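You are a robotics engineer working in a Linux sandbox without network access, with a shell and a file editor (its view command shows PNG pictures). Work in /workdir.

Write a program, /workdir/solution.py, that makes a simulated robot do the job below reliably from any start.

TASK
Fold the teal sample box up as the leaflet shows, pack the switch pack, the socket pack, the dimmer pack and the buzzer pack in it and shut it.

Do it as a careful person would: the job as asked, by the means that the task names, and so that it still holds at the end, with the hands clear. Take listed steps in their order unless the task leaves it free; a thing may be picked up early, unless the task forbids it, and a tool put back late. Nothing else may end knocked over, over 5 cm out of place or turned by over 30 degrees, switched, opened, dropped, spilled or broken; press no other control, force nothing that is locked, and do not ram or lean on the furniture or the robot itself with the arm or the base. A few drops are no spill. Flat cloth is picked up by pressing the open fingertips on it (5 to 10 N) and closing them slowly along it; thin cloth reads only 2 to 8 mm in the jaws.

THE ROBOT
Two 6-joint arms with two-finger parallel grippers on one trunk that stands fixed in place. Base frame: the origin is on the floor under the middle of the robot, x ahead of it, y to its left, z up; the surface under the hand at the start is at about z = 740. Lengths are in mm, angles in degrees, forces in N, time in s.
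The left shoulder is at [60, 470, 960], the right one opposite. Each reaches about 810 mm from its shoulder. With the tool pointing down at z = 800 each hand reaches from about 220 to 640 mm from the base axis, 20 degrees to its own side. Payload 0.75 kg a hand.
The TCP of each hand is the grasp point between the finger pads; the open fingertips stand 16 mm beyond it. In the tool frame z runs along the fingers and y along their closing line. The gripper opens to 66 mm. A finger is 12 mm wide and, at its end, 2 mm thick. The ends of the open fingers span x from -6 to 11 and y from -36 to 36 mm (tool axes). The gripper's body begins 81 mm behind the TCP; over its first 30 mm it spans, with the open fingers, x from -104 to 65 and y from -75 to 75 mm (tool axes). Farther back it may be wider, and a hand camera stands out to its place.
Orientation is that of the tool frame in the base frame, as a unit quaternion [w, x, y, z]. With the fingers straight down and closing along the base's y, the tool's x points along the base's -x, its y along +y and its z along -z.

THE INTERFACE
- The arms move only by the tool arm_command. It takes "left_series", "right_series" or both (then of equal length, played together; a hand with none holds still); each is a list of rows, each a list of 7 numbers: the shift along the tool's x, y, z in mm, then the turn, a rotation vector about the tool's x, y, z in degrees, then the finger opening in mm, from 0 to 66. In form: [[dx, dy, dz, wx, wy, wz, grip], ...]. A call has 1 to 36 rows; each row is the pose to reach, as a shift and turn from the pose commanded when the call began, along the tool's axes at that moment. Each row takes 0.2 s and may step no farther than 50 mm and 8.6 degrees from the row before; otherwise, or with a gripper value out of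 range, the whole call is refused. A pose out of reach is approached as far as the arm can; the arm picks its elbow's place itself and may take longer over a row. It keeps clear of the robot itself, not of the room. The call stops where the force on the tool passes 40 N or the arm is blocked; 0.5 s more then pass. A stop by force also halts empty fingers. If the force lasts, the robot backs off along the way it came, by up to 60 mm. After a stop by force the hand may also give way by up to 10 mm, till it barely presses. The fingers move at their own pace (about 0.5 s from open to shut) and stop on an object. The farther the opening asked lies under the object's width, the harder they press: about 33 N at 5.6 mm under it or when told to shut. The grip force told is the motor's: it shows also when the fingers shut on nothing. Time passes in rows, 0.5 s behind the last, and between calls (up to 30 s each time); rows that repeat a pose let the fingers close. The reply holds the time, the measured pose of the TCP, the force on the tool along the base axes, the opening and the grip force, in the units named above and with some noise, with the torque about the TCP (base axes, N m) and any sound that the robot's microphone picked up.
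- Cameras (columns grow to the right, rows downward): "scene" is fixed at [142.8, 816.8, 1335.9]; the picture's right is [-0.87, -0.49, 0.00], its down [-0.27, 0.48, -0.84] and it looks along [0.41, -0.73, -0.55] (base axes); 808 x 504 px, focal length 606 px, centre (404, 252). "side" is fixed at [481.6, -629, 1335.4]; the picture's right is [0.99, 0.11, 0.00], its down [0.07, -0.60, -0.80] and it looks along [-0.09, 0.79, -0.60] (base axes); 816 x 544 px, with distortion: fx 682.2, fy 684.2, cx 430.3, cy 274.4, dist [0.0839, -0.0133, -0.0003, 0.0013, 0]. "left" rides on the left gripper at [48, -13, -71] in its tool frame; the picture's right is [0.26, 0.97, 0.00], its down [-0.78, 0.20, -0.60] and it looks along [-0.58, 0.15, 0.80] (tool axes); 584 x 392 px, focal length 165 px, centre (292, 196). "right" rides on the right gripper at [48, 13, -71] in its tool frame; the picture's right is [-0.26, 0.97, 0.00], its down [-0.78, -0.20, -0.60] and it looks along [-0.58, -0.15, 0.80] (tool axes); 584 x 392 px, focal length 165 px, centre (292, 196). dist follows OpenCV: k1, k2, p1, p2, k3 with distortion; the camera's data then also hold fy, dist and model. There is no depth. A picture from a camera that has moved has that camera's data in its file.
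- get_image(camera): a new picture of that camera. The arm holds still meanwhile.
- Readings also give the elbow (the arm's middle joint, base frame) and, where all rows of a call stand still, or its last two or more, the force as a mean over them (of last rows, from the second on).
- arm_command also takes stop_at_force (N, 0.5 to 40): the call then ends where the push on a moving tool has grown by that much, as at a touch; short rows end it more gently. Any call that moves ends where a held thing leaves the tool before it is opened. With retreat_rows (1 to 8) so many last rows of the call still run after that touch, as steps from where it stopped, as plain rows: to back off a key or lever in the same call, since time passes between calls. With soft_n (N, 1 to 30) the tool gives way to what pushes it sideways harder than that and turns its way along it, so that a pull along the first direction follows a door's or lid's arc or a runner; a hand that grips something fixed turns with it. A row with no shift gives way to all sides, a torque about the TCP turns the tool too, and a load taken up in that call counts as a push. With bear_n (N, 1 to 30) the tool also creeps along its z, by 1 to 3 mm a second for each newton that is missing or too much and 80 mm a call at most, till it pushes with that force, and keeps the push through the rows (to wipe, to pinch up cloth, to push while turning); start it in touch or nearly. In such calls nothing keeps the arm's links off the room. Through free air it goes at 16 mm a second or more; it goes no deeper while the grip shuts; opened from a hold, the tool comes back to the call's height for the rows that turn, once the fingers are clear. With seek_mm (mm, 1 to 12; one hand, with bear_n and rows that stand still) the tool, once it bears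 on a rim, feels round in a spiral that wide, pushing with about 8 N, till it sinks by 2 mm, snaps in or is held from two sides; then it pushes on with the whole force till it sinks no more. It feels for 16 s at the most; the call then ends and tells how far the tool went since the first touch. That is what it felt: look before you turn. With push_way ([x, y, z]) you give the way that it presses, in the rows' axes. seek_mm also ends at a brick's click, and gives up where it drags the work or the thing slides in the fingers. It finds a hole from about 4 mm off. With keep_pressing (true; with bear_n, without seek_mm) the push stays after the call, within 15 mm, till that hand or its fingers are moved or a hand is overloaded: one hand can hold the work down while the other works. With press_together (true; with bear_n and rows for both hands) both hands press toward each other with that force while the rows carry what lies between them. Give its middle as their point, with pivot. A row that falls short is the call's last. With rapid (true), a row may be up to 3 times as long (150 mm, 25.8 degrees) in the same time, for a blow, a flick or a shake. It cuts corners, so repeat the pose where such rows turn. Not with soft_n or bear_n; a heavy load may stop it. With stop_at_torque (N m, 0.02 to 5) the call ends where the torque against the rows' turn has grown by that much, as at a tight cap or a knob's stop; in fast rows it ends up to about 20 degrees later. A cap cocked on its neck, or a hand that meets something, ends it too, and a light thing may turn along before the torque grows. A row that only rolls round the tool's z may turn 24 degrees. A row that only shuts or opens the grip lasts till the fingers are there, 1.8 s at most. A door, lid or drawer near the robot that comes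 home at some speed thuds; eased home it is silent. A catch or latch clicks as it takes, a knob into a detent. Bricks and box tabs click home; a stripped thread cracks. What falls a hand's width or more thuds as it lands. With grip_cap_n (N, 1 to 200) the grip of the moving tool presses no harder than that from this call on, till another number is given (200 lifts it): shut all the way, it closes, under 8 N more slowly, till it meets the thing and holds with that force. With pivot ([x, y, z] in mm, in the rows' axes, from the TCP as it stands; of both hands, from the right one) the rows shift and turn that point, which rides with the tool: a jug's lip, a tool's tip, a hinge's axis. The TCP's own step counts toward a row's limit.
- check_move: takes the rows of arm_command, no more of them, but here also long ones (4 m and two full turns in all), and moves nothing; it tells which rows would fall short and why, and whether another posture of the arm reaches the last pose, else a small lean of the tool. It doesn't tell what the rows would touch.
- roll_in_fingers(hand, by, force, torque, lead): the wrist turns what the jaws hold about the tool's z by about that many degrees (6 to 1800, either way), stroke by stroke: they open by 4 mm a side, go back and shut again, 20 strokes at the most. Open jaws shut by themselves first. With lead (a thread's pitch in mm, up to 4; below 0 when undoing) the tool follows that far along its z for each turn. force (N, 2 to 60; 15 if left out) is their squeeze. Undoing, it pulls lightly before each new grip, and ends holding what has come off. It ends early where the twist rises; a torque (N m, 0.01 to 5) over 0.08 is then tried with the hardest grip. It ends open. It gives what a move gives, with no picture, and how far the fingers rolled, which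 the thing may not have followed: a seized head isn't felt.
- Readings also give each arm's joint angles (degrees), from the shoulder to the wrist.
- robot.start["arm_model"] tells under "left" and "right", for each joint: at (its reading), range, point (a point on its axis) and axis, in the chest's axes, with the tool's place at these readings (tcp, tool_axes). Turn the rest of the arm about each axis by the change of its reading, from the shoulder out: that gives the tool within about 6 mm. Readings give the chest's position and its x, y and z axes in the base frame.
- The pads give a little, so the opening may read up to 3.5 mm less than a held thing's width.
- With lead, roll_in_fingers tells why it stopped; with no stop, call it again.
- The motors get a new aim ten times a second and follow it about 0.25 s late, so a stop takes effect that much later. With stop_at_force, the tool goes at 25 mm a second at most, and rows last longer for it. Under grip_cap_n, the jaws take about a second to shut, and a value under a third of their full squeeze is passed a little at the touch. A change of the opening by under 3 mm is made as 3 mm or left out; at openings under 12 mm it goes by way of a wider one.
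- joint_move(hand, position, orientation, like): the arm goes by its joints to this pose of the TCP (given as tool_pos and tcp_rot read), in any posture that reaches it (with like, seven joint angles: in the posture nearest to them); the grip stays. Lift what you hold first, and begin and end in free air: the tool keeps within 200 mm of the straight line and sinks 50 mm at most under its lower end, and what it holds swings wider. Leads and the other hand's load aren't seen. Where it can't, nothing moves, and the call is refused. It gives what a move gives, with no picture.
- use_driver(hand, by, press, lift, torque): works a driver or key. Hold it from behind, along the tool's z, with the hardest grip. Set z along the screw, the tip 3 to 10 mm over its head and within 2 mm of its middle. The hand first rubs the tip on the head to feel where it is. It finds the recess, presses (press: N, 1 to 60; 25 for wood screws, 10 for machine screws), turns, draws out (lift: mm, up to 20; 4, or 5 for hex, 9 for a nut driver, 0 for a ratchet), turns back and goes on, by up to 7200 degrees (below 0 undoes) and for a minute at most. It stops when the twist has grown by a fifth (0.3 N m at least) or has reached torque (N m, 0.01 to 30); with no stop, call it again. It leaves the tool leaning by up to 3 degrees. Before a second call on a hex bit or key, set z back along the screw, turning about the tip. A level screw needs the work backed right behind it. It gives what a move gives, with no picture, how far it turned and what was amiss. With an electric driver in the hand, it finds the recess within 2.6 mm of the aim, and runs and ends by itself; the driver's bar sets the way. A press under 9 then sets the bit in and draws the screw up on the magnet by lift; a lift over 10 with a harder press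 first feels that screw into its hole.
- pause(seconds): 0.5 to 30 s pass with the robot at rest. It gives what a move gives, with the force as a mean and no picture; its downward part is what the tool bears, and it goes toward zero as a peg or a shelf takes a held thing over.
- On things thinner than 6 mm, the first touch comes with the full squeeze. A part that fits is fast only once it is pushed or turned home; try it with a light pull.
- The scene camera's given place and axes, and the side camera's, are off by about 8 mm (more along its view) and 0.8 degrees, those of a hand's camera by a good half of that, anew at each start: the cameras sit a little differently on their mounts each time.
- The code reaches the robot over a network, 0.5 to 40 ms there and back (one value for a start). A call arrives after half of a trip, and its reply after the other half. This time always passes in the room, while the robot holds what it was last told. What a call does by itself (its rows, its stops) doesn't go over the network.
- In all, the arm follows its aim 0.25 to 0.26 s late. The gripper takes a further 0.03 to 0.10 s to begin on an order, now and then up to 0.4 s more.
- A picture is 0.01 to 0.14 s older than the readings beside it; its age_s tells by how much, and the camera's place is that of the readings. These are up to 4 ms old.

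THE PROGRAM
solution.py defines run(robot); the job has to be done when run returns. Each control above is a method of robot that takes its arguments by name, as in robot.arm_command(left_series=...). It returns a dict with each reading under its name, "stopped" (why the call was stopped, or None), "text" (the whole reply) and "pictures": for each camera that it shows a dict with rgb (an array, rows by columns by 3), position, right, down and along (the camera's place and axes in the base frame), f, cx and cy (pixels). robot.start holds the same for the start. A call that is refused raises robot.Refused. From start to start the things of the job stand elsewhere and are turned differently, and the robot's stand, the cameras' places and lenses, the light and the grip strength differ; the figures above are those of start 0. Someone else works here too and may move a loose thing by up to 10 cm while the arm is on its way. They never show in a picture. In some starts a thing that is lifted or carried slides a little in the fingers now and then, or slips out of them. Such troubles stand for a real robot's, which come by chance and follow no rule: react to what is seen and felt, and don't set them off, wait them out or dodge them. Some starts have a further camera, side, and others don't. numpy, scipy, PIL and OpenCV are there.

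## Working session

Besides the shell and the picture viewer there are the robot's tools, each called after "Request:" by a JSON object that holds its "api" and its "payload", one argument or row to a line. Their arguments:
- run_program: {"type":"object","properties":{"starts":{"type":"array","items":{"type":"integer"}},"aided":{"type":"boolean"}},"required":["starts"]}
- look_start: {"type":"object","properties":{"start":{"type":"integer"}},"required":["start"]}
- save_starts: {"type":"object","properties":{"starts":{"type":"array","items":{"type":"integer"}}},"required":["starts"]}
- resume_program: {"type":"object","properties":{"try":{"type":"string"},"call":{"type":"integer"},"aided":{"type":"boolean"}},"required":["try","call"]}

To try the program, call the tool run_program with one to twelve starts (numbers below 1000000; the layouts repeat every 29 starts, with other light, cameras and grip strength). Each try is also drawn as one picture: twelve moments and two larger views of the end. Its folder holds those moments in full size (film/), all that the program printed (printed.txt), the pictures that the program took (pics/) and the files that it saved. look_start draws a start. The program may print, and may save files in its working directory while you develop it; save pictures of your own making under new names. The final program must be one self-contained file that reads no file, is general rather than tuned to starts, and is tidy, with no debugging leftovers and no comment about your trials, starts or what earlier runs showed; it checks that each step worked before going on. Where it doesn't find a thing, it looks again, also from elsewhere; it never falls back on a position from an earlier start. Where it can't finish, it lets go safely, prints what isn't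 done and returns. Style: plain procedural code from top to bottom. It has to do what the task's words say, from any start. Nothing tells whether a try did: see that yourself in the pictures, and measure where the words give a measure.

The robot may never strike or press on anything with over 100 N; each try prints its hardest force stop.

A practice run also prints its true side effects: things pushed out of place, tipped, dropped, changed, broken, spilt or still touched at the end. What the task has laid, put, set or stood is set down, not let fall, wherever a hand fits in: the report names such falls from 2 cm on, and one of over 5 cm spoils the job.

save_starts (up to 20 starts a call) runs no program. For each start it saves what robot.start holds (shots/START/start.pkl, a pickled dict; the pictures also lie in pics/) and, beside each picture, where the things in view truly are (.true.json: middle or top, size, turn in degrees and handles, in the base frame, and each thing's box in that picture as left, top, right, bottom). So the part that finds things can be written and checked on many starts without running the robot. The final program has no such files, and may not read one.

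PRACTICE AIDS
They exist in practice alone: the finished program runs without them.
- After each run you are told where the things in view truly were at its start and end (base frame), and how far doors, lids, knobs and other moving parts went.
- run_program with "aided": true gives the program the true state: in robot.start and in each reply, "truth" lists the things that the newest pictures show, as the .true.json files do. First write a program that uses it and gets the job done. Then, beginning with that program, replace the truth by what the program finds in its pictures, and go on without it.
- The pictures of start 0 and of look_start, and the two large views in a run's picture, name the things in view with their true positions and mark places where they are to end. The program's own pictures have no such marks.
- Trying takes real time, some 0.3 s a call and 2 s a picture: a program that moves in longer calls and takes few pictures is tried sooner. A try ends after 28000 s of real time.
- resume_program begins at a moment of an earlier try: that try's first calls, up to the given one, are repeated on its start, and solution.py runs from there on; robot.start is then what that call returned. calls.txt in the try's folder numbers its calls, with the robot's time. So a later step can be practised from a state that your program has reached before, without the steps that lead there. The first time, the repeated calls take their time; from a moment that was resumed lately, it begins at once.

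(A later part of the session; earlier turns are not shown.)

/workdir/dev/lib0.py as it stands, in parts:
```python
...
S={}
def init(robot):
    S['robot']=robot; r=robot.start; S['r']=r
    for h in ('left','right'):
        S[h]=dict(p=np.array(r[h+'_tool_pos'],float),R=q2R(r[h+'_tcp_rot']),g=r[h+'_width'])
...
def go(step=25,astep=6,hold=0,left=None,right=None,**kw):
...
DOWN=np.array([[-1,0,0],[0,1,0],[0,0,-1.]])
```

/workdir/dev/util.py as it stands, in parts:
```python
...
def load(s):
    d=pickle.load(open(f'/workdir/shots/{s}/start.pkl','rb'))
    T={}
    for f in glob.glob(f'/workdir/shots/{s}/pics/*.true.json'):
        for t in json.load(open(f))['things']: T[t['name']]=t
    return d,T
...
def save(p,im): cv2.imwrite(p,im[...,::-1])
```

```bash
cd /workdir; ls runs/003_start22 runs/003_start22/pics; cut -c1-400 runs/003_start22/printed.txt; head -5 runs/003_start22/calls.txt | cut -c1-300
```

```text
runs/003_start22:
calls.txt
film
film.png
pics
printed.txt
solution.py

runs/003_start22/pics:
000_left.json
000_left.png
000_right.json
000_right.png
000_scene.json
000_scene.png
000_side.json
000_side.png
003_left.json
003_left.png
004_side.json
004_side.png
023_left.json
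023_left.png
027_side.json
027_side.png
['stopped', 'text', 'time_s', 'left_tool_pos', 'left_tcp_rot', 'left_ft_force', 'left_torque', 'left_width', 'left_gripper_force', 'left_joint angles', 'left_elbow', 'right_tool_pos', 'right_tcp_rot', 'right_ft_force', 'right_torque', 'right_width', 'right_gripper_force', 'right_joint angles', 'right_elbow', 'chest position', 'chest axes', 'truth', 'pictures', 'arm_model']
['Refused', 'start']
1.3973121643066406 time_s: 2.8
left_tool_pos: [399.0, 118.0, 905.7]
left_tcp_rot: [0.003, -0.001, 1.0, -0.006]
left_ft_force: [2.8, -4.3, 4.5]
left_torque: [0.3, 0.18, 0.01]
left_width: 66.1
left_gripper_force: 0.2
left_joint angles: [46.0, 29.4, 0.0, 77.4, 0.2, 72.5, 46.0]
left_elbow: [198.1, 327.0, 1192.1]
right_tool_pos: [379.0, -122.8, 904.4]
right_tcp_rot: [-0.003, 0.001, 1.0, -0.003]
right_ft_force: [-10.5, -12.4, -0.2]
right_torque: [-0.24, 0.3, 0.01]
right_width: 66.1
right_gripper_force: 0.0
right_joint angles: [47.5, 26.9, 0.0, 81.8, 0.0, 71.7, 47.5]
right_elbow: [188.1, -330.9, 1200.1]
left joints allow a turn about the tool's z of: [220.0, -130.0]
right joints allow a turn about the tool's z of: [120.0, -220.0]
chest position: [-0.1, 0.0, 959.8]
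chest axes: [[1.0, 0.0, 0.0], [0.0, 1.0, 0.0], [0.0, 0.0, 1.0]] ['stopped', 'text', 'time_s', 'left_tool_pos', 'left_tcp_rot', 'left_ft_force', 'left_torque', 'left_width', 'left_gripper_force', 'left_joint angles', 'left_elbow', 'right_tool_pos', 'right_tcp_rot', 'right_ft_force', 'right_torque', 'right_width', 'right_gripper_force', 'right_joint angles', 'right_elbow', "left joints allow a turn 
 left t 2.8 pos [399.0, 118.0, 905.7] err [-1.  -2.   5.7] rerr [-0.7 -0.3  0.1] F [2.8, -4.3, 4.5] w 66.1
 right t 2.8 pos [379.0, -122.8, 904.4] err [-1.  -2.8  4.4] rerr [-0.3  0.3 -0.1] F [-10.5, -12.4, -0.2] w 66.1
[{'name': 'teal sample box', 'centre': [428.0, 41.0, 741.0], 'size': [168.0, 138.0, 3.0], 'yaw': 14.0, 'tilt': 0, 'foot_top_z': [740.0, 743.0]}, {'name': 'switch pack', 'centre': [501.0, -218.0, 755.0], 'size': [54.0, 42.0, 30.0], 'yaw': -112.0, 'tilt': 0, 'foot_top_z': [740.0, 770.0]}, {'name': 'teal sample box inside', 'top': [428.0, 43.0, 743.0], 'size': [141.0, 101.0], 'yaw': 14.0}, {'name': '
 left t 4.3 pos [400.4, 117.4, 838.2] err [ 0.4 -2.6  8.2] rerr [-0.8 -0.2  0.1] F [3.1, -2.5, 5.2] w 0.0
0.6681034564971924 []
0.511554479598999 taken ['left']
1.1746761798858643
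800 left t 5.6 pos [401.5, 116.9, 807.6] err [ 1.5 -3.1  7.6] rerr [-0.9 -0.2  0.1] F [2.0, -3.0, 5.1] w 0.0
780 left t 6.7 pos [402.0, 116.5, 787.1] err [ 2.  -3.5  7.1] rerr [-0.8 -0.2  0.1] F [1.5, -2.7, 5.3] w 0.0
770 left t 7.8 pos [402.0, 116.6, 777.8] err [ 2.  -3.4  7.8] rerr [-0.9 -0.2  0.1] F [2.8, -2.6, 4.5] w 0.0
765 left t 9.0 pos [401.4, 117.2, 771.4] err [ 1.4 -2.8  6.4] rerr [-0.6 -0.   0.1] F [-1.9, 1.4, 4.4] w 0.0
760 left t 10.1 pos [401.0, 117.2, 767.0] err [ 1.  -2.8  7. ] rerr [-0.6 -0.   0.1] F [-1.1, 2.4, 4.6] w 0.0
757 left t 11.2 pos [401.3, 116.9, 763.6] err [ 1.3 -3.1  6.6] rerr [-0.7 -0.   0.1] F [-1.0, 0.9, 5.0] w 0.0
754 left t 12.3 pos [401.2, 116.9, 761.3] err [ 1.2 -3.1  7.3] rerr [-0.7 -0.   0.1] F [-1.6, 2.2, 4.6] w 0.0
751 left t 13.4 pos [401.4, 116.8, 759.8] err [ 1.4 -3.2  8.8] rerr [-0.7 -0.1  0.1] F [-1.6, 2.4, 8.5] w 0.0
748 left t 14.5 pos [401.5, 116.7, 759.7] err [ 1.5 -3.3 11.7] rerr [-0.8 -0.1  0.1] F [-3.4, 4.1, 12.4] w 0.0
745 left t 15.6 pos [401.6, 116.6, 759.7] err [ 1.6 -3.4 14.7] rerr [-0.8 -0.1  0.1] F [-5.6, 6.2, 17.4] w 0.0
740 left t 16.8 pos [401.8, 116.4, 759.6] err [ 1.8 -3.6 19.6] rerr [-0.8 -0.2  0.1] F [-8.0, 10.8, 24.1] w 0.0
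735 left t 17.9 pos [402.0, 116.1, 759.8] err [ 2.  -3.9 24.8] rerr [-0.9 -0.2  0.1] F [-13.8, 14.6, 30.4] w 0.0
STOP stopped in row 3 (left hand): the force on the tool passed its limit at 40 N (the readings are from after the stop); the commanded pose is now the measured one
730 left t 18.9 pos [401.9, 115.9, 760.2] err [0. 0. 0.] rerr [0. 0. 0.] F [-5.5, 4.8, 0.6] w 0.0
780 left t 20.0 pos [398.9, 121.7, 768.6] err [ -1.1   1.7 -11.4] rerr [0.5 0.5 0. ] F [12.4, -11.4, -8.2] w 0.0
STOP stopped in row 1 (left hand): the force on the tool changed by as much as was asked; the commanded pose now lies on the row's line, as far along as the tool got
time_s: 21.6
left_tool_pos: [400.9, 119.5, 767.3]
left_tcp_rot: [0.003, 0.0, 1.0, -0.003]
left_ft_force: [-0.1, 1.5, -1.1]
left_torque: [-0.26, -0.23, 0.04]
left_width: 0.0
left_gripper_force: 0.0
left_joint angles: [45.8, 41.9, 0.0, 84.0, 0.0, 53.6, 45.8]
left_elbow: [231.1, 294.9, 1143.1]
right_tool_pos: [379.7, -119.1, 903.7]
right_tcp_rot: [0.003, 0.0, 1.0, -0.002]
right_ft_force: [-3.4, -5.2, -1.6]
right_torque: [0.26, -0.16, 0.03]
right_width: 66.1
right_gripper_force: 0.0
right_joint angles: [47.8, 27.3, 0.0, 81.4, -0.3, 71.4, 47.9]
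right_elbow: [188.1, -329.1, 1199.1]
left joints allow a turn about the tool's z of: [220.0, -130.0]
chest position: [-0.1, 0.0, 959.8]
chest axes: [[1.0, 0.0, 0.0], [0.0, 1.0, 0.0], [0.0, 0.0, 1.0]]
stops so far: 1, the hardest at 40 N
stopped in row 1 (left hand): the force on the tool changed by as much as was asked; the commanded pose now lies on the row's line, as far along as the tool got
still left t 22.7 pos [400.7, 119.8, 767.2] err [-0.2  0.3 -0.1] rerr [0.1 0.  0. ] F [1.3, -0.9, -0.6] w 0.0
time_s: 25.0
left_tool_pos: [402.3, 118.0, 759.9]
left_tcp_rot: [0.006, 0.0, 1.0, -0.006]
left_ft_force: [-6.4, 7.7, 13.6]
left_mean force: [-2.44, 2.57, 7.4]
left_still pressing with: 5
left_torque: [0.28, 0.28, -0.05]
left_width: 0.6
left_gripper_force: 1.8
left_joint angles: [45.8, 42.8, 0.0, 84.1, 0.0, 52.2, 45.8]
left_elbow: [233.0, 292.9, 1140.1]
right_tool_pos: [379.6, -118.8, 904.1]
right_tcp_rot: [0.003, 0.0, 1.0, -0.002]
right_ft_force: [-2.2, -3.0, -1.6]
right_mean force: [-2.68, -3.58, -0.96]
right_torque: [0.22, -0.12, 0.04]
right_width: 66.1
right_gripper_force: 0.1
right_joint angles: [47.8, 27.3, 0.0, 81.3, -0.4, 71.4, 47.9]
right_elbow: [188.1, -329.1, 1199.1]
left joints allow a turn about the tool's z of: [220.0, -130.0]
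chest position: [-0.3, 0.0, 959.8]
chest axes: [[1.0, 0.0, 0.0002], [0.0, 1.0, 0.0], [-0.0002, 0.0, 1.0]]
stops so far: 1, the hardest at 40 N
up left t 26.4 pos [396.2, 124.8, 782.0] err [ -4.7   5.3 -35.3] rerr [1.6 1.5 0.1] F [-2.1, 1.8, -8.6] w 0.0
{'stopped': None, 'text': 'left hand would fall short: row 1 (row 1: the arm would meet the other arm; short by 276.0 mm and 0.0 degrees; no clear posture reaches the last pose from here)', 'left hand would fall short': 'row 1 (row 1: the arm would meet the other arm; short by 276.0 mm and 0.0 degrees; no clear posture reaches the last pose from here)', 'truth': [{'name': 'teal sample box', 'centr
1 2.8 s arm_command
2 4.3 s arm_command
3 4.3 s get_image
4 4.3 s get_image
5 5.6 s arm_command
```

```bash
cd /workdir; python3 -c "
from PIL import Image
a=Image.open('runs/003_start22/pics/023_left.png').resize((1168,784));b=Image.open('runs/003_start22/pics/027_side.png')
W=Image.new('RGB',(1168+816,784));W.paste(a,(0,0));W.paste(b,(1168,0));W.save('tmp/a.png')"
```

```text
(no output)
```

View /workdir/tmp/a.png

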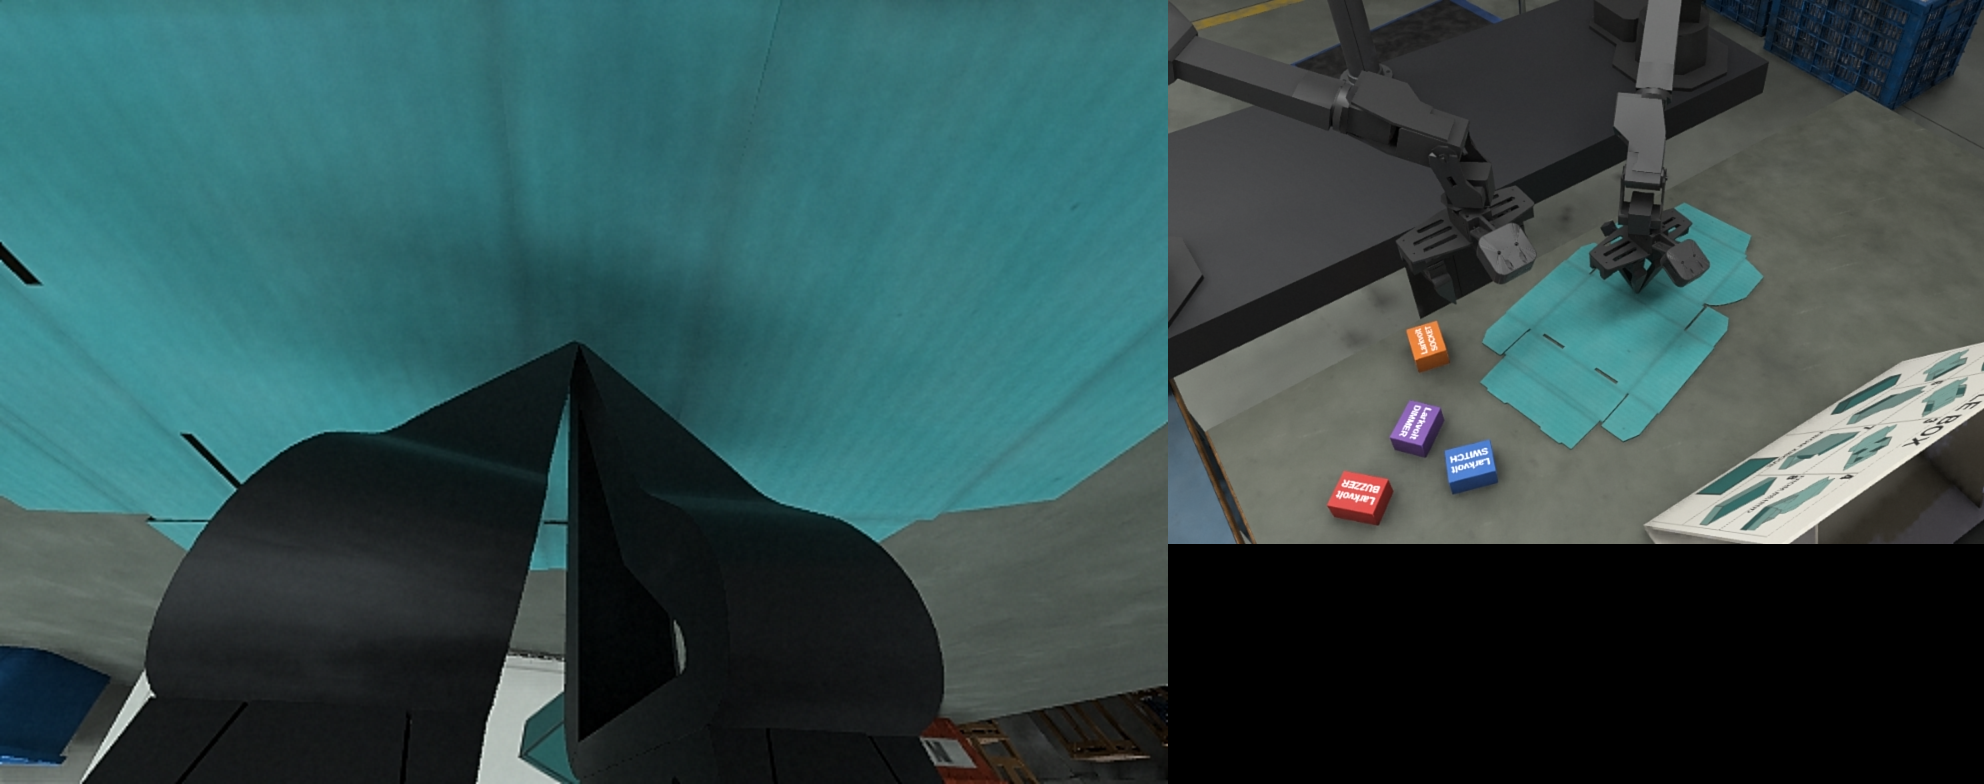

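```bash
cd /workdir; cat > dev/kin.py <<'EOF'
import numpy as np
from scipy.spatial.transform import Rotation as Rot
def q2R(q): return Rot.from_quat([q[1],q[2],q[3],q[0]]).as_matrix()
def rv(v): return Rot.from_rotvec(np.radians(v)).as_matrix()
def lg(R): return np.degrees(Rot.from_matrix(R).as_rotvec())
def Rx(a):
    c,s=np.cos(np.radians(a)),np.sin(np.radians(a)); return np.array([[1,0,0],[0,c,-s],[0,s,c]])
def Ry(a):
    c,s=np.cos(np.radians(a)),np.sin(np.radians(a)); return np.array([[c,0,s],[0,1,0],[-s,0,c]])
def Rz(a):
    c,s=np.cos(np.radians(a)),np.sin(np.radians(a)); return np.array([[c,-s,0],[s,c,0],[0,0,1]])
SGN={'left':1,'right':-1}
UP,OFF,FORE,HAND=300.0,59.55,300.0,199.7
QLO=np.array([-175,-104,2,-175,-105,-175.]);QHI=np.array([175,70,178,175,126,175.])
TOOL=Ry(90)
def fk(h,q,full=False):
    s=SGN[h];sh=np.array([60,470.*s,960])
    R=Rz(-s*q[0])@Ry(q[1]);e=sh+R@[OFF,0,UP]
    R=R@Ry(q[2]-90);w=e+R@[FORE,0,0]
    R=R@Rx(-s*q[3])@Ry(q[4])@Rx(-s*q[5])
    p=w+R@[HAND,0,0]
    if full: return p,R@TOOL,e,w
    return p,R@TOOL
def ik(h,p,R,like=None):
    s=SGN[h];d=p-R[:,2]*HAND-np.array([60,470.*s,960])
    az=np.degrees(np.arctan2(d[1],d[0]));r=np.hypot(d[0],d[1]);L=np.hypot(UP,OFF);D=np.hypot(r,d[2])
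    c=(L*L+D*D-FORE*FORE)/(2*L*D)
    if abs(c)>1: return None
    el=np.degrees(np.arctan2(d[2],r)+np.arccos(c))
    q1=90-el-np.degrees(np.arctan2(OFF,UP))
    fp=-np.degrees(np.arctan2(d[2]-L*np.sin(np.radians(el)),r-L*np.cos(np.radians(el))))
    M=(Rz(az)@Ry(fp)).T@R@TOOL.T
    b=np.degrees(np.arccos(np.clip(M[0,0],-1,1)));a=np.degrees(np.arctan2(M[1,0],-M[2,0]));g=np.degrees(np.arctan2(M[0,1],M[0,2]))
    q=np.array([-s*az,q1,fp-q1+90,-s*a,b,-s*g])
    if like is not None:
        q2=q.copy();q2[3]=(q[3]+360)%360-180;q2[4]=-b;q2[5]=(q[5]+360)%360-180
        if np.abs(q2-like).sum()<np.abs(q-like).sum(): q=q2
    return q
def q6(r,h): return np.delete(np.array(r[h+'_joint angles'],float),2)
EOF
cd dev; python3 -c "
from kin import *; from util import *
for s in range(0,29,6):
    d,T=load(s)
    for h in SGN:
        q=np.delete(np.array(d['arm_model'][h]['at']),2);p,R=fk(h,q)
        print(np.round(p-d[h+'_tool_pos'],1),np.round(lg(R@q2R(d[h+'_tcp_rot']).T),2),np.round(ik(h,p,R)-q,3))
d,T=load(0);print(d['arm_model']['left']['axis'],d['arm_model']['right']['axis'])
"
cd ..; cat dev/lib0.py > solution.py; cat >> solution.py <<'EOF'
def run(robot):
    init(robot); L=[]
    rng=np.random.default_rng(0)
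    def log():
        r=S['r']; L.append(dict(cmd={h:dict(S[h]) for h in ('left','right')},r={k:v for k,v in r.items() if k not in('pictures','truth')}))
    for k in range(14):
        W={}
        for h,s in (('left',1),('right',-1)):
            p=np.array([rng.uniform(330,480),s*rng.uniform(130,330),rng.uniform(830,900)])
            R=rv([-s*rng.uniform(-5,35),rng.uniform(-25,25),0])@rv([0,0,rng.uniform(-70,70)])@DOWN
            W[h]=(p,R)
        go(left=[(*W['left'],66)],right=[(*W['right'],66)],hold=k%3);log()
        for j in range(4):
            for h in W: W[h]=(W[h][0]+rng.normal(size=3)*8,rv(rng.normal(size=3)*2)@W[h][1])
            go(left=[(*W['left'],66)],right=[(*W['right'],66)],hold=k%3);log()
    pickle.dump(L,open('log.pkl','wb'))
EOF
```

```text
[-0.2 -0.1  0.3] [ 0.03  0.07 -0.08] [-0.  0. -0.  0.  0.  0.]
[-0.1  0.1  0. ] [-0.06 -0.03  0.1 ] [ 0.  0. -0.  0.  0. -0.]
[-0.2  0.  -0.2] [ 0.02  0.08 -0.  ] [ 0.  0. -0.  0.  0. -0.]
[-0.2  0.1  0.1] [-0.08  0.01  0.06] [ 0.  0.  0. -0. -0.  0.]
[-0. -0.  0.] [ 0.01  0.01 -0.  ] [ 0. -0.  0.  0.  0. -0.]
[0.1 0.1 0.1] [-0.02  0.04  0.06] [ 0.  0. -0.  0.  0.  0.]
[-0.   0.1 -0. ] [ 0.09  0.01 -0.03] [ 0.  0.  0.  0. -0.  0.]
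[-0.2  0.3 -0.1] [-0.02  0.03  0.12] [-0. -0.  0.  0.  0. -0.]
[-0.2  0.1 -0. ] [ 0.09  0.05 -0.05] [ 0.  0.  0.  0. -0.  0.]
[-0.   0.1  0.1] [-0.11  0.08  0.08] [ 0. -0. -0.  0.  0. -0.]
[[0.0, 0.0, -1.0], [0.6975, 0.7166, 0.0], [0.0, 0.0, 0.0], [0.6975, 0.7166, 0.0], [-0.7104, 0.6915, 0.1315], [0.6973, 0.7167, -0.0018], [0.0113, -0.0085, 0.9999]] [[0.0, 0.0, 1.0], [-0.789, 0.6144, 0.0], [0.0, 0.0, 0.0], [-0.789, 0.6144, 0.0], [0.6136, 0.7881, -0.049], [-0.789, 0.6144, 0.0003], [-0.0074, -0.009, -0.9999]]
```

Request:
{"api": "run_program", "payload": {
  "starts": [22,6]
}}

```text
start 22: the program ran to its end; ended at 93 s after 70 calls; force stops 0; side effects: none; picture: runs/004_start22/film.png
truly, at the start (base frame, mm): teal sample box middle [428.0, 41.0, 741.0], turned 14.0 degrees; switch pack middle [501.0, -218.0, 755.0], turned -112.0 degrees; teal sample box inside top [428.0, 43.0, 743.0], turned 14.0 degrees; socket pack middle [313.0, -176.0, 755.0], turned 165.0 degrees; dimmer pack middle [417.0, -245.0, 755.0], turned -53.0 degrees; buzzer pack middle [458.0, -336.0, 755.0], turned -139.0 degrees; teal sample box left side middle [322.0, 14.0, 741.0], turned to -0.0 degrees (shut 90.0, open 0.0); teal sample box left back ear middle [299.0, 105.0, 741.0], turned to 0.0 degrees (shut 90.0, open 0.0); teal sample box left front ear middle [346.0, -78.0, 741.0], turned to -0.0 degrees (shut 90.0, open 0.0); teal sample box back wall middle [405.0, 133.0, 741.0], turned to -0.0 degrees (shut 90.0, open 0.0); teal sample box front wall middle [452.0, -50.0, 741.0], turned to -0.0 degrees (shut 90.0, open 0.0); teal sample box left lid wing middle [287.0, 197.0, 741.0], turned to 0.0 degrees (shut 90.0, open 0.0); teal sample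 box wall top middle [459.0, -78.0, 741.0], turned to -0.0 degrees (shut 90.0, open 0.0); teal sample box inner wall middle [466.0, -105.0, 741.0], turned to -0.0 degrees (shut 90.0, open 0.0); teal sample box lid middle [383.0, 219.0, 741.0], turned to -0.0 degrees (shut 90.0, open 0.0); teal sample box right side middle [534.0, 68.0, 741.0], turned to -0.0 degrees (shut 90.0, open 0.0)
truly, at the end (base frame, mm): teal sample box middle [428.0, 41.0, 741.0], turned 14.0 degrees; switch pack middle [501.0, -218.0, 755.0], turned -112.0 degrees; teal sample box inside top [428.0, 43.0, 743.0], turned 14.0 degrees; socket pack middle [313.0, -176.0, 755.0], turned 165.0 degrees; dimmer pack middle [417.0, -245.0, 755.0], turned -53.0 degrees; buzzer pack middle [458.0, -336.0, 755.0], turned -139.0 degrees; teal sample box lid middle [383.0, 219.0, 741.0], turned to -0.0 degrees (shut 90.0, open 0.0); teal sample box lid flap middle [362.0, 301.0, 741.0], turned to 0.0 degrees (shut 90.0, open 0.0); teal sample box left lid wing middle [287.0, 197.0, 741.0], turned to 0.0 degrees (shut 90.0, open 0.0); teal sample box back wall middle [405.0, 133.0, 741.0], turned to -0.0 degrees (shut 90.0, open 0.0); teal sample box right lid wing middle [477.0, 246.0, 741.0], turned to 0.0 degrees (shut 90.0, open 0.0); teal sample box left back ear middle [299.0, 105.0, 741.0], turned to 0.0 degrees (shut 90.0, open 0.0); teal sample box right back ear middle [510.0, 159.0, 741.0], turned to 0.0 degrees (shut 90.0, open 0.0); teal sample box left side middle [322.0, 14.0, 741.0], turned to -0.0 degrees (shut 90.0, open 0.0); teal sample box inner wall middle [466.0, -105.0, 741.0], turned to -0.0 degrees (shut 90.0, open 0.0); teal sample box wall top middle [459.0, -78.0, 741.0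], turned to -0.0 degrees (shut 90.0, open 0.0)
truly, parts that move: teal sample box left side turns from 90 (shut) to 0 (open) degrees: -0 at the start, -0 to -0 on the way, -0 at the end; teal sample box left back ear turns from 90 (shut) to 0 (open) degrees: 0 at the start, 0 to 0 on the way, 0 at the end; teal sample box left front ear turns from 90 (shut) to 0 (open) degrees: -0 at the start, -0 to -0 on the way, -0 at the end; teal sample box back wall turns from 90 (shut) to 0 (open) degrees: -0 at the start, -0 to -0 on the way, -0 at the end; teal sample box front wall turns from 90 (shut) to 0 (open) degrees: -0 at the start, -0 to -0 on the way, -0 at the end; teal sample box left lid wing turns from 90 (shut) to 0 (open) degrees: 0 at the start, 0 to 0 on the way, 0 at the end; teal sample box wall top turns from 90 (shut) to 0 (open) degrees: -0 at the start, -0 to -0 on the way, -0 at the end; teal sample box inner wall turns from 90 (shut) to 0 (open) degrees: -0 at the start, -0 to -0 on the way, -0 at the end

start 6: the program ran to its end; ended at 94 s after 70 calls; force stops 0; side effects: none; picture: runs/004_start6/film.png
truly, at the start (base frame, mm): teal sample box middle [391.0, 158.0, 741.0], turned -6.0 degrees; switch pack middle [304.0, -107.0, 755.0], turned -132.0 degrees; teal sample box inside top [391.0, 160.0, 743.0], turned -6.0 degrees; socket pack middle [544.0, -120.0, 755.0], turned -177.0 degrees; dimmer pack middle [444.0, -75.0, 755.0], turned 42.0 degrees; buzzer pack middle [485.0, -195.0, 755.0], turned -10.0 degrees; teal sample box left side middle [283.0, 170.0, 741.0], turned to -0.0 degrees (shut 90.0, open 0.0); teal sample box left front ear middle [272.0, 76.0, 741.0], turned to -0.0 degrees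 (shut 90.0, open 0.0); teal sample box front wall middle [381.0, 65.0, 741.0], turned to -0.0 degrees (shut 90.0, open 0.0); teal sample box inner wall middle [375.0, 9.0, 741.0], turned to -0.0 degrees (shut 90.0, open 0.0); teal sample box left back ear middle [293.0, 264.0, 741.0], turned to 0.0 degrees (shut 90.0, open 0.0); teal sample box wall top middle [378.0, 36.0, 741.0], turned to -0.0 degrees (shut 90.0, open 0.0); teal sample box back wall middle [401.0, 252.0, 741.0], turned to -0.0 degrees (shut 90.0, open 0.0); teal sample box right side middle [500.0, 146.0, 741.0], turned to -0.0 degrees (shut 90.0, open 0.0); teal sample box right front ear middle [489.0, 52.0, 741.0], turned to -0.0 degrees (shut 90.0, open 0.0); teal sample box left lid wing middle [314.0, 354.0, 741.0], turned to 0.0 degrees (shut 90.0, open 0.0)
truly, at the end (base frame, mm): teal sample box middle [391.0, 158.0, 741.0], turned -6.0 degrees; switch pack middle [304.0, -107.0, 755.0], turned -132.0 degrees; teal sample box inside top [391.0, 160.0, 743.0], turned -6.0 degrees; socket pack middle [544.0, -120.0, 755.0], turned -177.0 degrees; dimmer pack middle [444.0, -75.0, 755.0], turned 42.0 degrees; buzzer pack middle [485.0, -195.0, 755.0], turned -10.0 degrees; teal sample box left back ear middle [293.0, 264.0, 741.0], turned to 0.0 degrees (shut 90.0, open 0.0); teal sample box back wall middle [401.0, 252.0, 741.0], turned to -0.0 degrees (shut 90.0, open 0.0); teal sample box left side middle [283.0, 170.0, 741.0], turned to -0.0 degrees (shut 90.0, open 0.0); teal sample box left lid wing middle [314.0, 354.0, 741.0], turned to 0.0 degrees (shut 90.0, open 0.0); teal sample box lid middle [411.0, 341.0, 741.0], turned to -0.0 degrees (shut 90.0, open 0.0); teal sample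 box right back ear middle [510.0, 240.0, 741.0], turned to 0.0 degrees (shut 90.0, open 0.0); teal sample box left front ear middle [272.0, 76.0, 741.0], turned to -0.0 degrees (shut 90.0, open 0.0); teal sample box front wall middle [381.0, 65.0, 741.0], turned to -0.0 degrees (shut 90.0, open 0.0); teal sample box right side middle [500.0, 146.0, 741.0], turned to -0.0 degrees (shut 90.0, open 0.0); teal sample box right lid wing middle [509.0, 333.0, 741.0], turned to 0.0 degrees (shut 90.0, open 0.0)
truly, parts that move: teal sample box left side turns from 90 (shut) to 0 (open) degrees: -0 at the start, -0 to -0 on the way, -0 at the end; teal sample box left front ear turns from 90 (shut) to 0 (open) degrees: -0 at the start, -0 to -0 on the way, -0 at the end; teal sample box front wall turns from 90 (shut) to 0 (open) degrees: -0 at the start, -0 to -0 on the way, -0 at the end; teal sample box inner wall turns from 90 (shut) to 0 (open) degrees: -0 at the start, -0 to -0 on the way, -0 at the end; teal sample box left back ear turns from 90 (shut) to 0 (open) degrees: 0 at the start, 0 to 0 on the way, 0 at the end; teal sample box wall top turns from 90 (shut) to 0 (open) degrees: -0 at the start, -0 to -0 on the way, -0 at the end; teal sample box back wall turns from 90 (shut) to 0 (open) degrees: -0 at the start, -0 to -0 on the way, -0 at the end; teal sample box right side turns from 90 (shut) to 0 (open) degrees: -0 at the start, -0 to -0 on the way, -0 at the end
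```

```bash
cd /workdir/dev; cat > plot.py <<'EOF'
import numpy as np, cv2
def scatter(panels,path,cols=6,sz=300):
    rows=(len(panels)+cols-1)//cols;im=np.full((rows*sz,cols*sz,3),255,np.uint8)
    for i,(title,series) in enumerate(panels):
        ox,oy=(i%cols)*sz,(i//cols)*sz
        X=np.concatenate([np.asarray(s[0],float) for s in series]);Y=np.concatenate([np.asarray(s[1],float) for s in series])
        x0,x1,y0,y1=X.min(),X.max()+1e-9,Y.min(),Y.max()+1e-9
        f=lambda x,y:(int(ox+30+(x-x0)/(x1-x0)*(sz-40)),int(oy+sz-20-(y-y0)/(y1-y0)*(sz-45)))
        if y0<0<y1: cv2.line(im,f(x0,0),f(x1,0),(200,200,200))
        if x0<0<x1: cv2.line(im,f(0,y0),f(0,y1),(200,200,200))
        for k,s in enumerate(series):
            for x,y in zip(*s[:2]): cv2.circle(im,f(x,y),2,[(255,0,0),(0,0,255),(0,150,0),(0,150,200),(150,0,150),(0,0,0)][k%6],-1)
        cv2.putText(im,f'{title} x[{x0:.1f},{x1:.1f}] y[{y0:.2f},{y1:.2f}]',(ox+2,oy+14),0,0.4,(0,0,0))
        cv2.rectangle(im,(ox,oy),(ox+sz,oy+sz),(0,0,0))
    cv2.imwrite(path,im)
EOF
python3 -c "
from kin import *; import pickle; from plot import *
P=[]
for run in ('004_start22','004_start6'):
  L=pickle.load(open(f'../runs/{run}/log.pkl','rb'))
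  for h in SGN:
    qc=np.array([ik(h,l['cmd'][h]['p'],l['cmd'][h]['R']) if ik(h,l['cmd'][h]['p'],l['cmd'][h]['R']) is not None else np.full(6,np.nan) for l in L]);qm=np.array([q6(l['r'],h) for l in L])
    e=(qm-qc)[1:];d=np.clip(qc[1:]-qm[:-1],-4,4);hold=(np.arange(1,70)//5)%3
    ok=np.abs(e).max(1)<5
    for j in range(6): P.append((f'{h[0]}{j}',[(d[ok&(hold==k),j],e[ok&(hold==k),j]) for k in range(3)]))
scatter(P,'../tmp/a.png')
"
```

```text
(no output)
```

View /workdir/tmp/a.png

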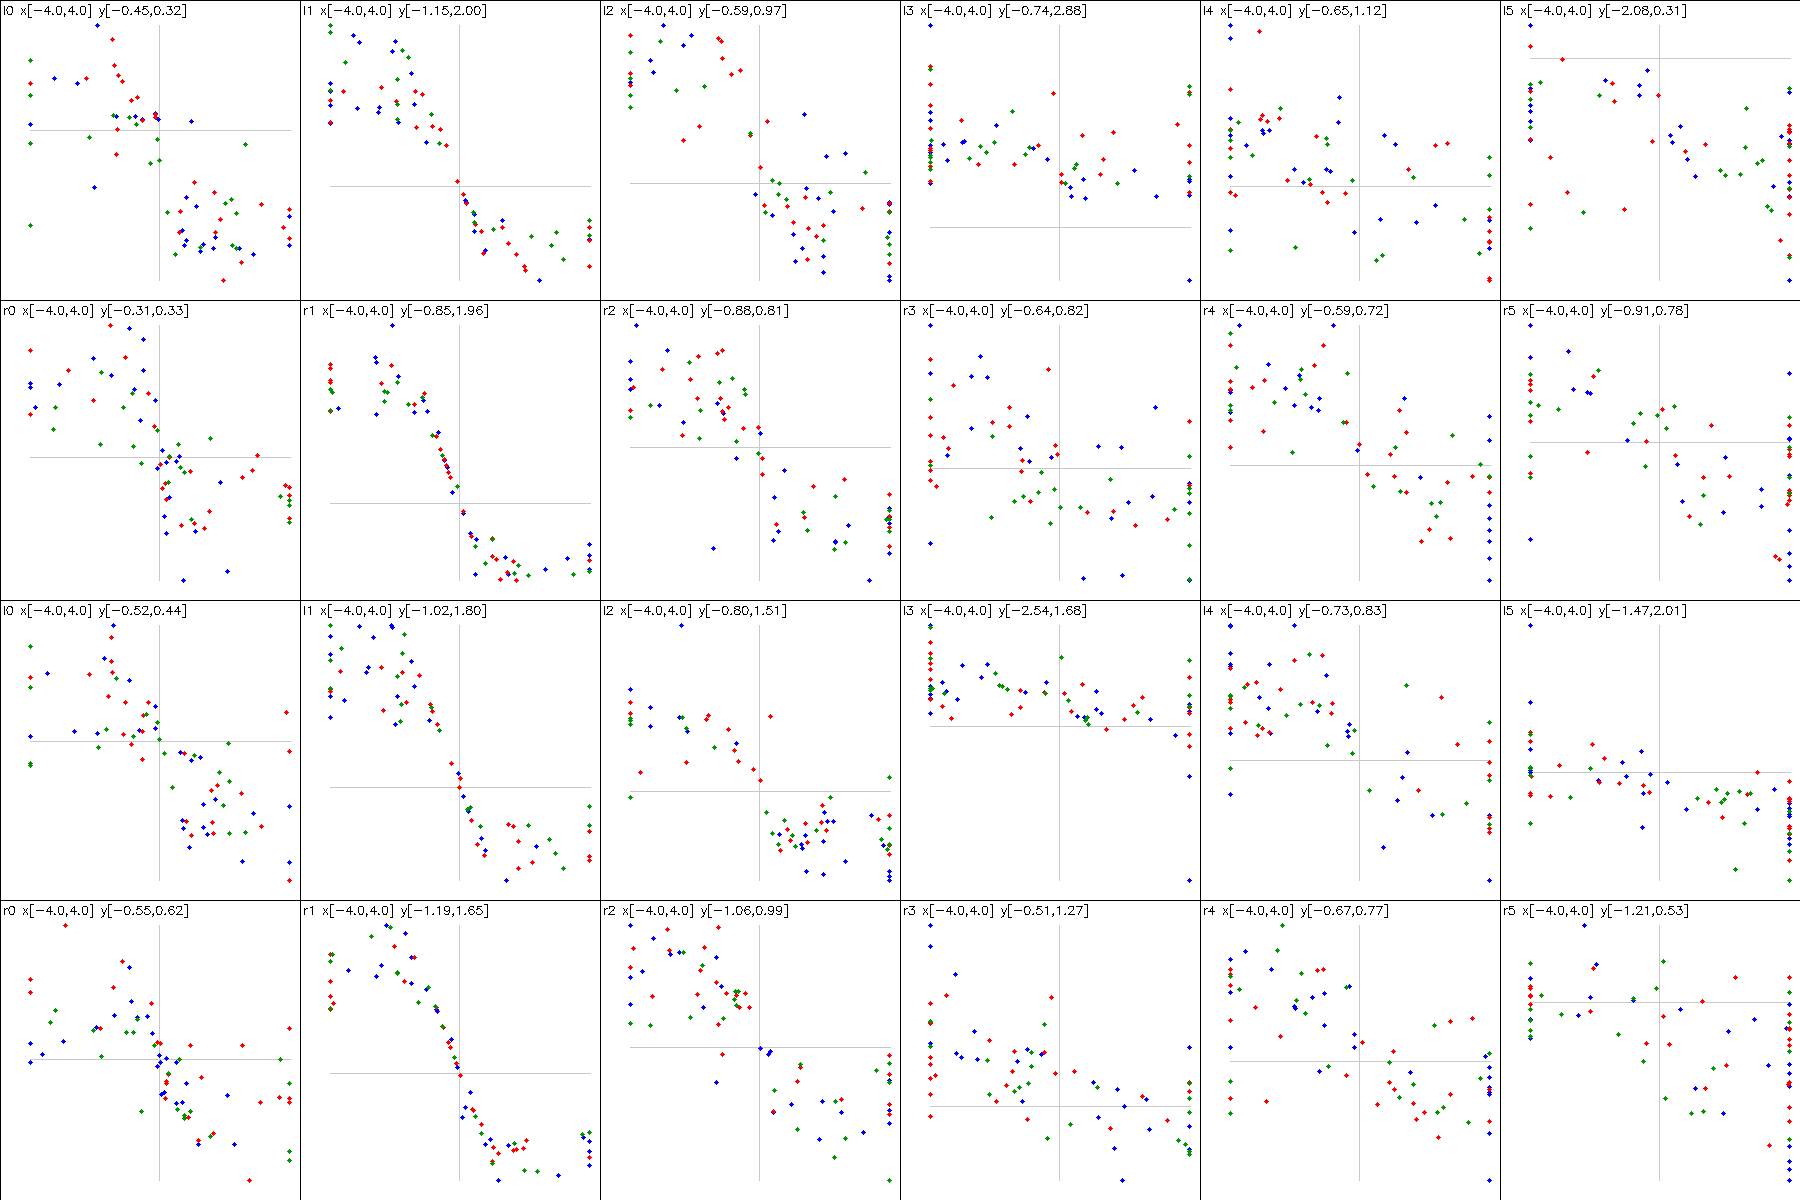

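```bash
cd /workdir/dev; cat > fit1.py <<'EOF'
from kin import *; import pickle; from plot import *; from util import load
from scipy.optimize import least_squares
np.set_printoptions(precision=2,suppress=True,linewidth=160)
def jac(h,q):
    p,R=fk(h,q);J=np.zeros((6,6))
    for j in range(6):
        d=q.copy();d[j]+=0.01;p1,R1=fk(h,d);J[:3,j]=(p1-p)/np.radians(0.01)/1000;J[3:,j]=lg(R1@R.T)/0.01
    return J
P=[]
for run,s in (('004_start22',22),('004_start6',6)):
  L=pickle.load(open(f'../runs/{run}/log.pkl','rb'));d0,_=load(s)
  for h in SGN:
    p0=np.array(d0[h+'_tool_pos']);R0=q2R(d0[h+'_tcp_rot'])
    qm=np.array([q6(l['r'],h) for l in L])
    tau=np.array([jac(h,q).T@np.r_[l['r'][h+'_ft_force'],l['r'][h+'_torque']] for q,l in zip(qm,L)])
    def cmds(x):
        A=rv(x[3:6]);out=[]
        for l in L:
            q=ik(h,p0+x[:3]+A@(l['cmd'][h]['p']-p0),A@l['cmd'][h]['R']);out.append(q if q is not None else np.full(6,np.nan))
        return np.array(out)
    def res(x):
        e=qm-cmds(x);return np.nan_to_num(e-tau*x[6:12]-x[12:18]).ravel()
    x=least_squares(res,np.zeros(18),loss='soft_l1',f_scale=0.1).x
    print(run,h,x[:6],'R0',lg(R0@np.diag([-1,1,-1.])),'k',np.degrees(1)/x[6:12],'off',x[12:],'rms',np.median(np.abs(res(x).reshape(-1,6)),0))
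    qc=cmds(x)
    e=(qm-qc)[1:];d=np.clip(qc[1:]-qm[:-1],-4,4);hold=(np.arange(1,70)//5)%3
    ok=np.abs(e).max(1)<5
    if s==22:
      for j in range(6): P.append((f'{h[0]}{j}',[(d[ok&(hold==k),j],e[ok&(hold==k),j]) for k in range(3)]))
      for j in range(6): P.append((f'tau{j}',[(tau[1:][ok&(hold==k),j],e[ok&(hold==k),j]) for k in range(3)]))
scatter(P,'../tmp/a.png')
EOF
python3 fit1.py
```

```text
004_start22 left [ 0.29  1.32 10.89 -1.25 -0.39  0.1 ] R0 [ 0.8   0.34 -0.11] k [   340.18    208.68    522.46 -67046.62   -791.84     37.78] off [ 0.04  1.13  0.43 -0.05 -0.11 -0.2 ] rms [0.09 0.72 0.13 0.22 0.16 0.27]
004_start22 right [ 2.89 -4.51  8.39  0.75 -0.95 -0.56] R0 [-0.34  0.46  0.11] k [ 801.61  171.28  498.26 -513.59 -820.21   28.52] off [ 0.87  0.91  0.62 -0.21 -0.4   0.2 ] rms [0.11 0.72 0.12 0.12 0.19 0.24]
004_start6 left [-0.72 -0.38  6.69 -0.72 -0.56 -0.12] R0 [ 0.57  0.46 -0.11] k [  411.63  1455.43   476.32 -1534.64  -677.36   -48.  ] off [-0.13  1.37  0.36  0.08 -0.02 -0.09] rms [0.15 0.77 0.12 0.2  0.19 0.28]
004_start6 right [-2.1   3.57  6.76  0.75 -0.5   0.6 ] R0 [-0.34  0.46  0.  ] k [  535.19   205.91   494.92  -296.88  -766.48 -1178.94] off [-0.46  0.56  0.24 -0.35 -0.14  0.18] rms [0.12 0.79 0.19 0.18 0.22 0.22]
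```

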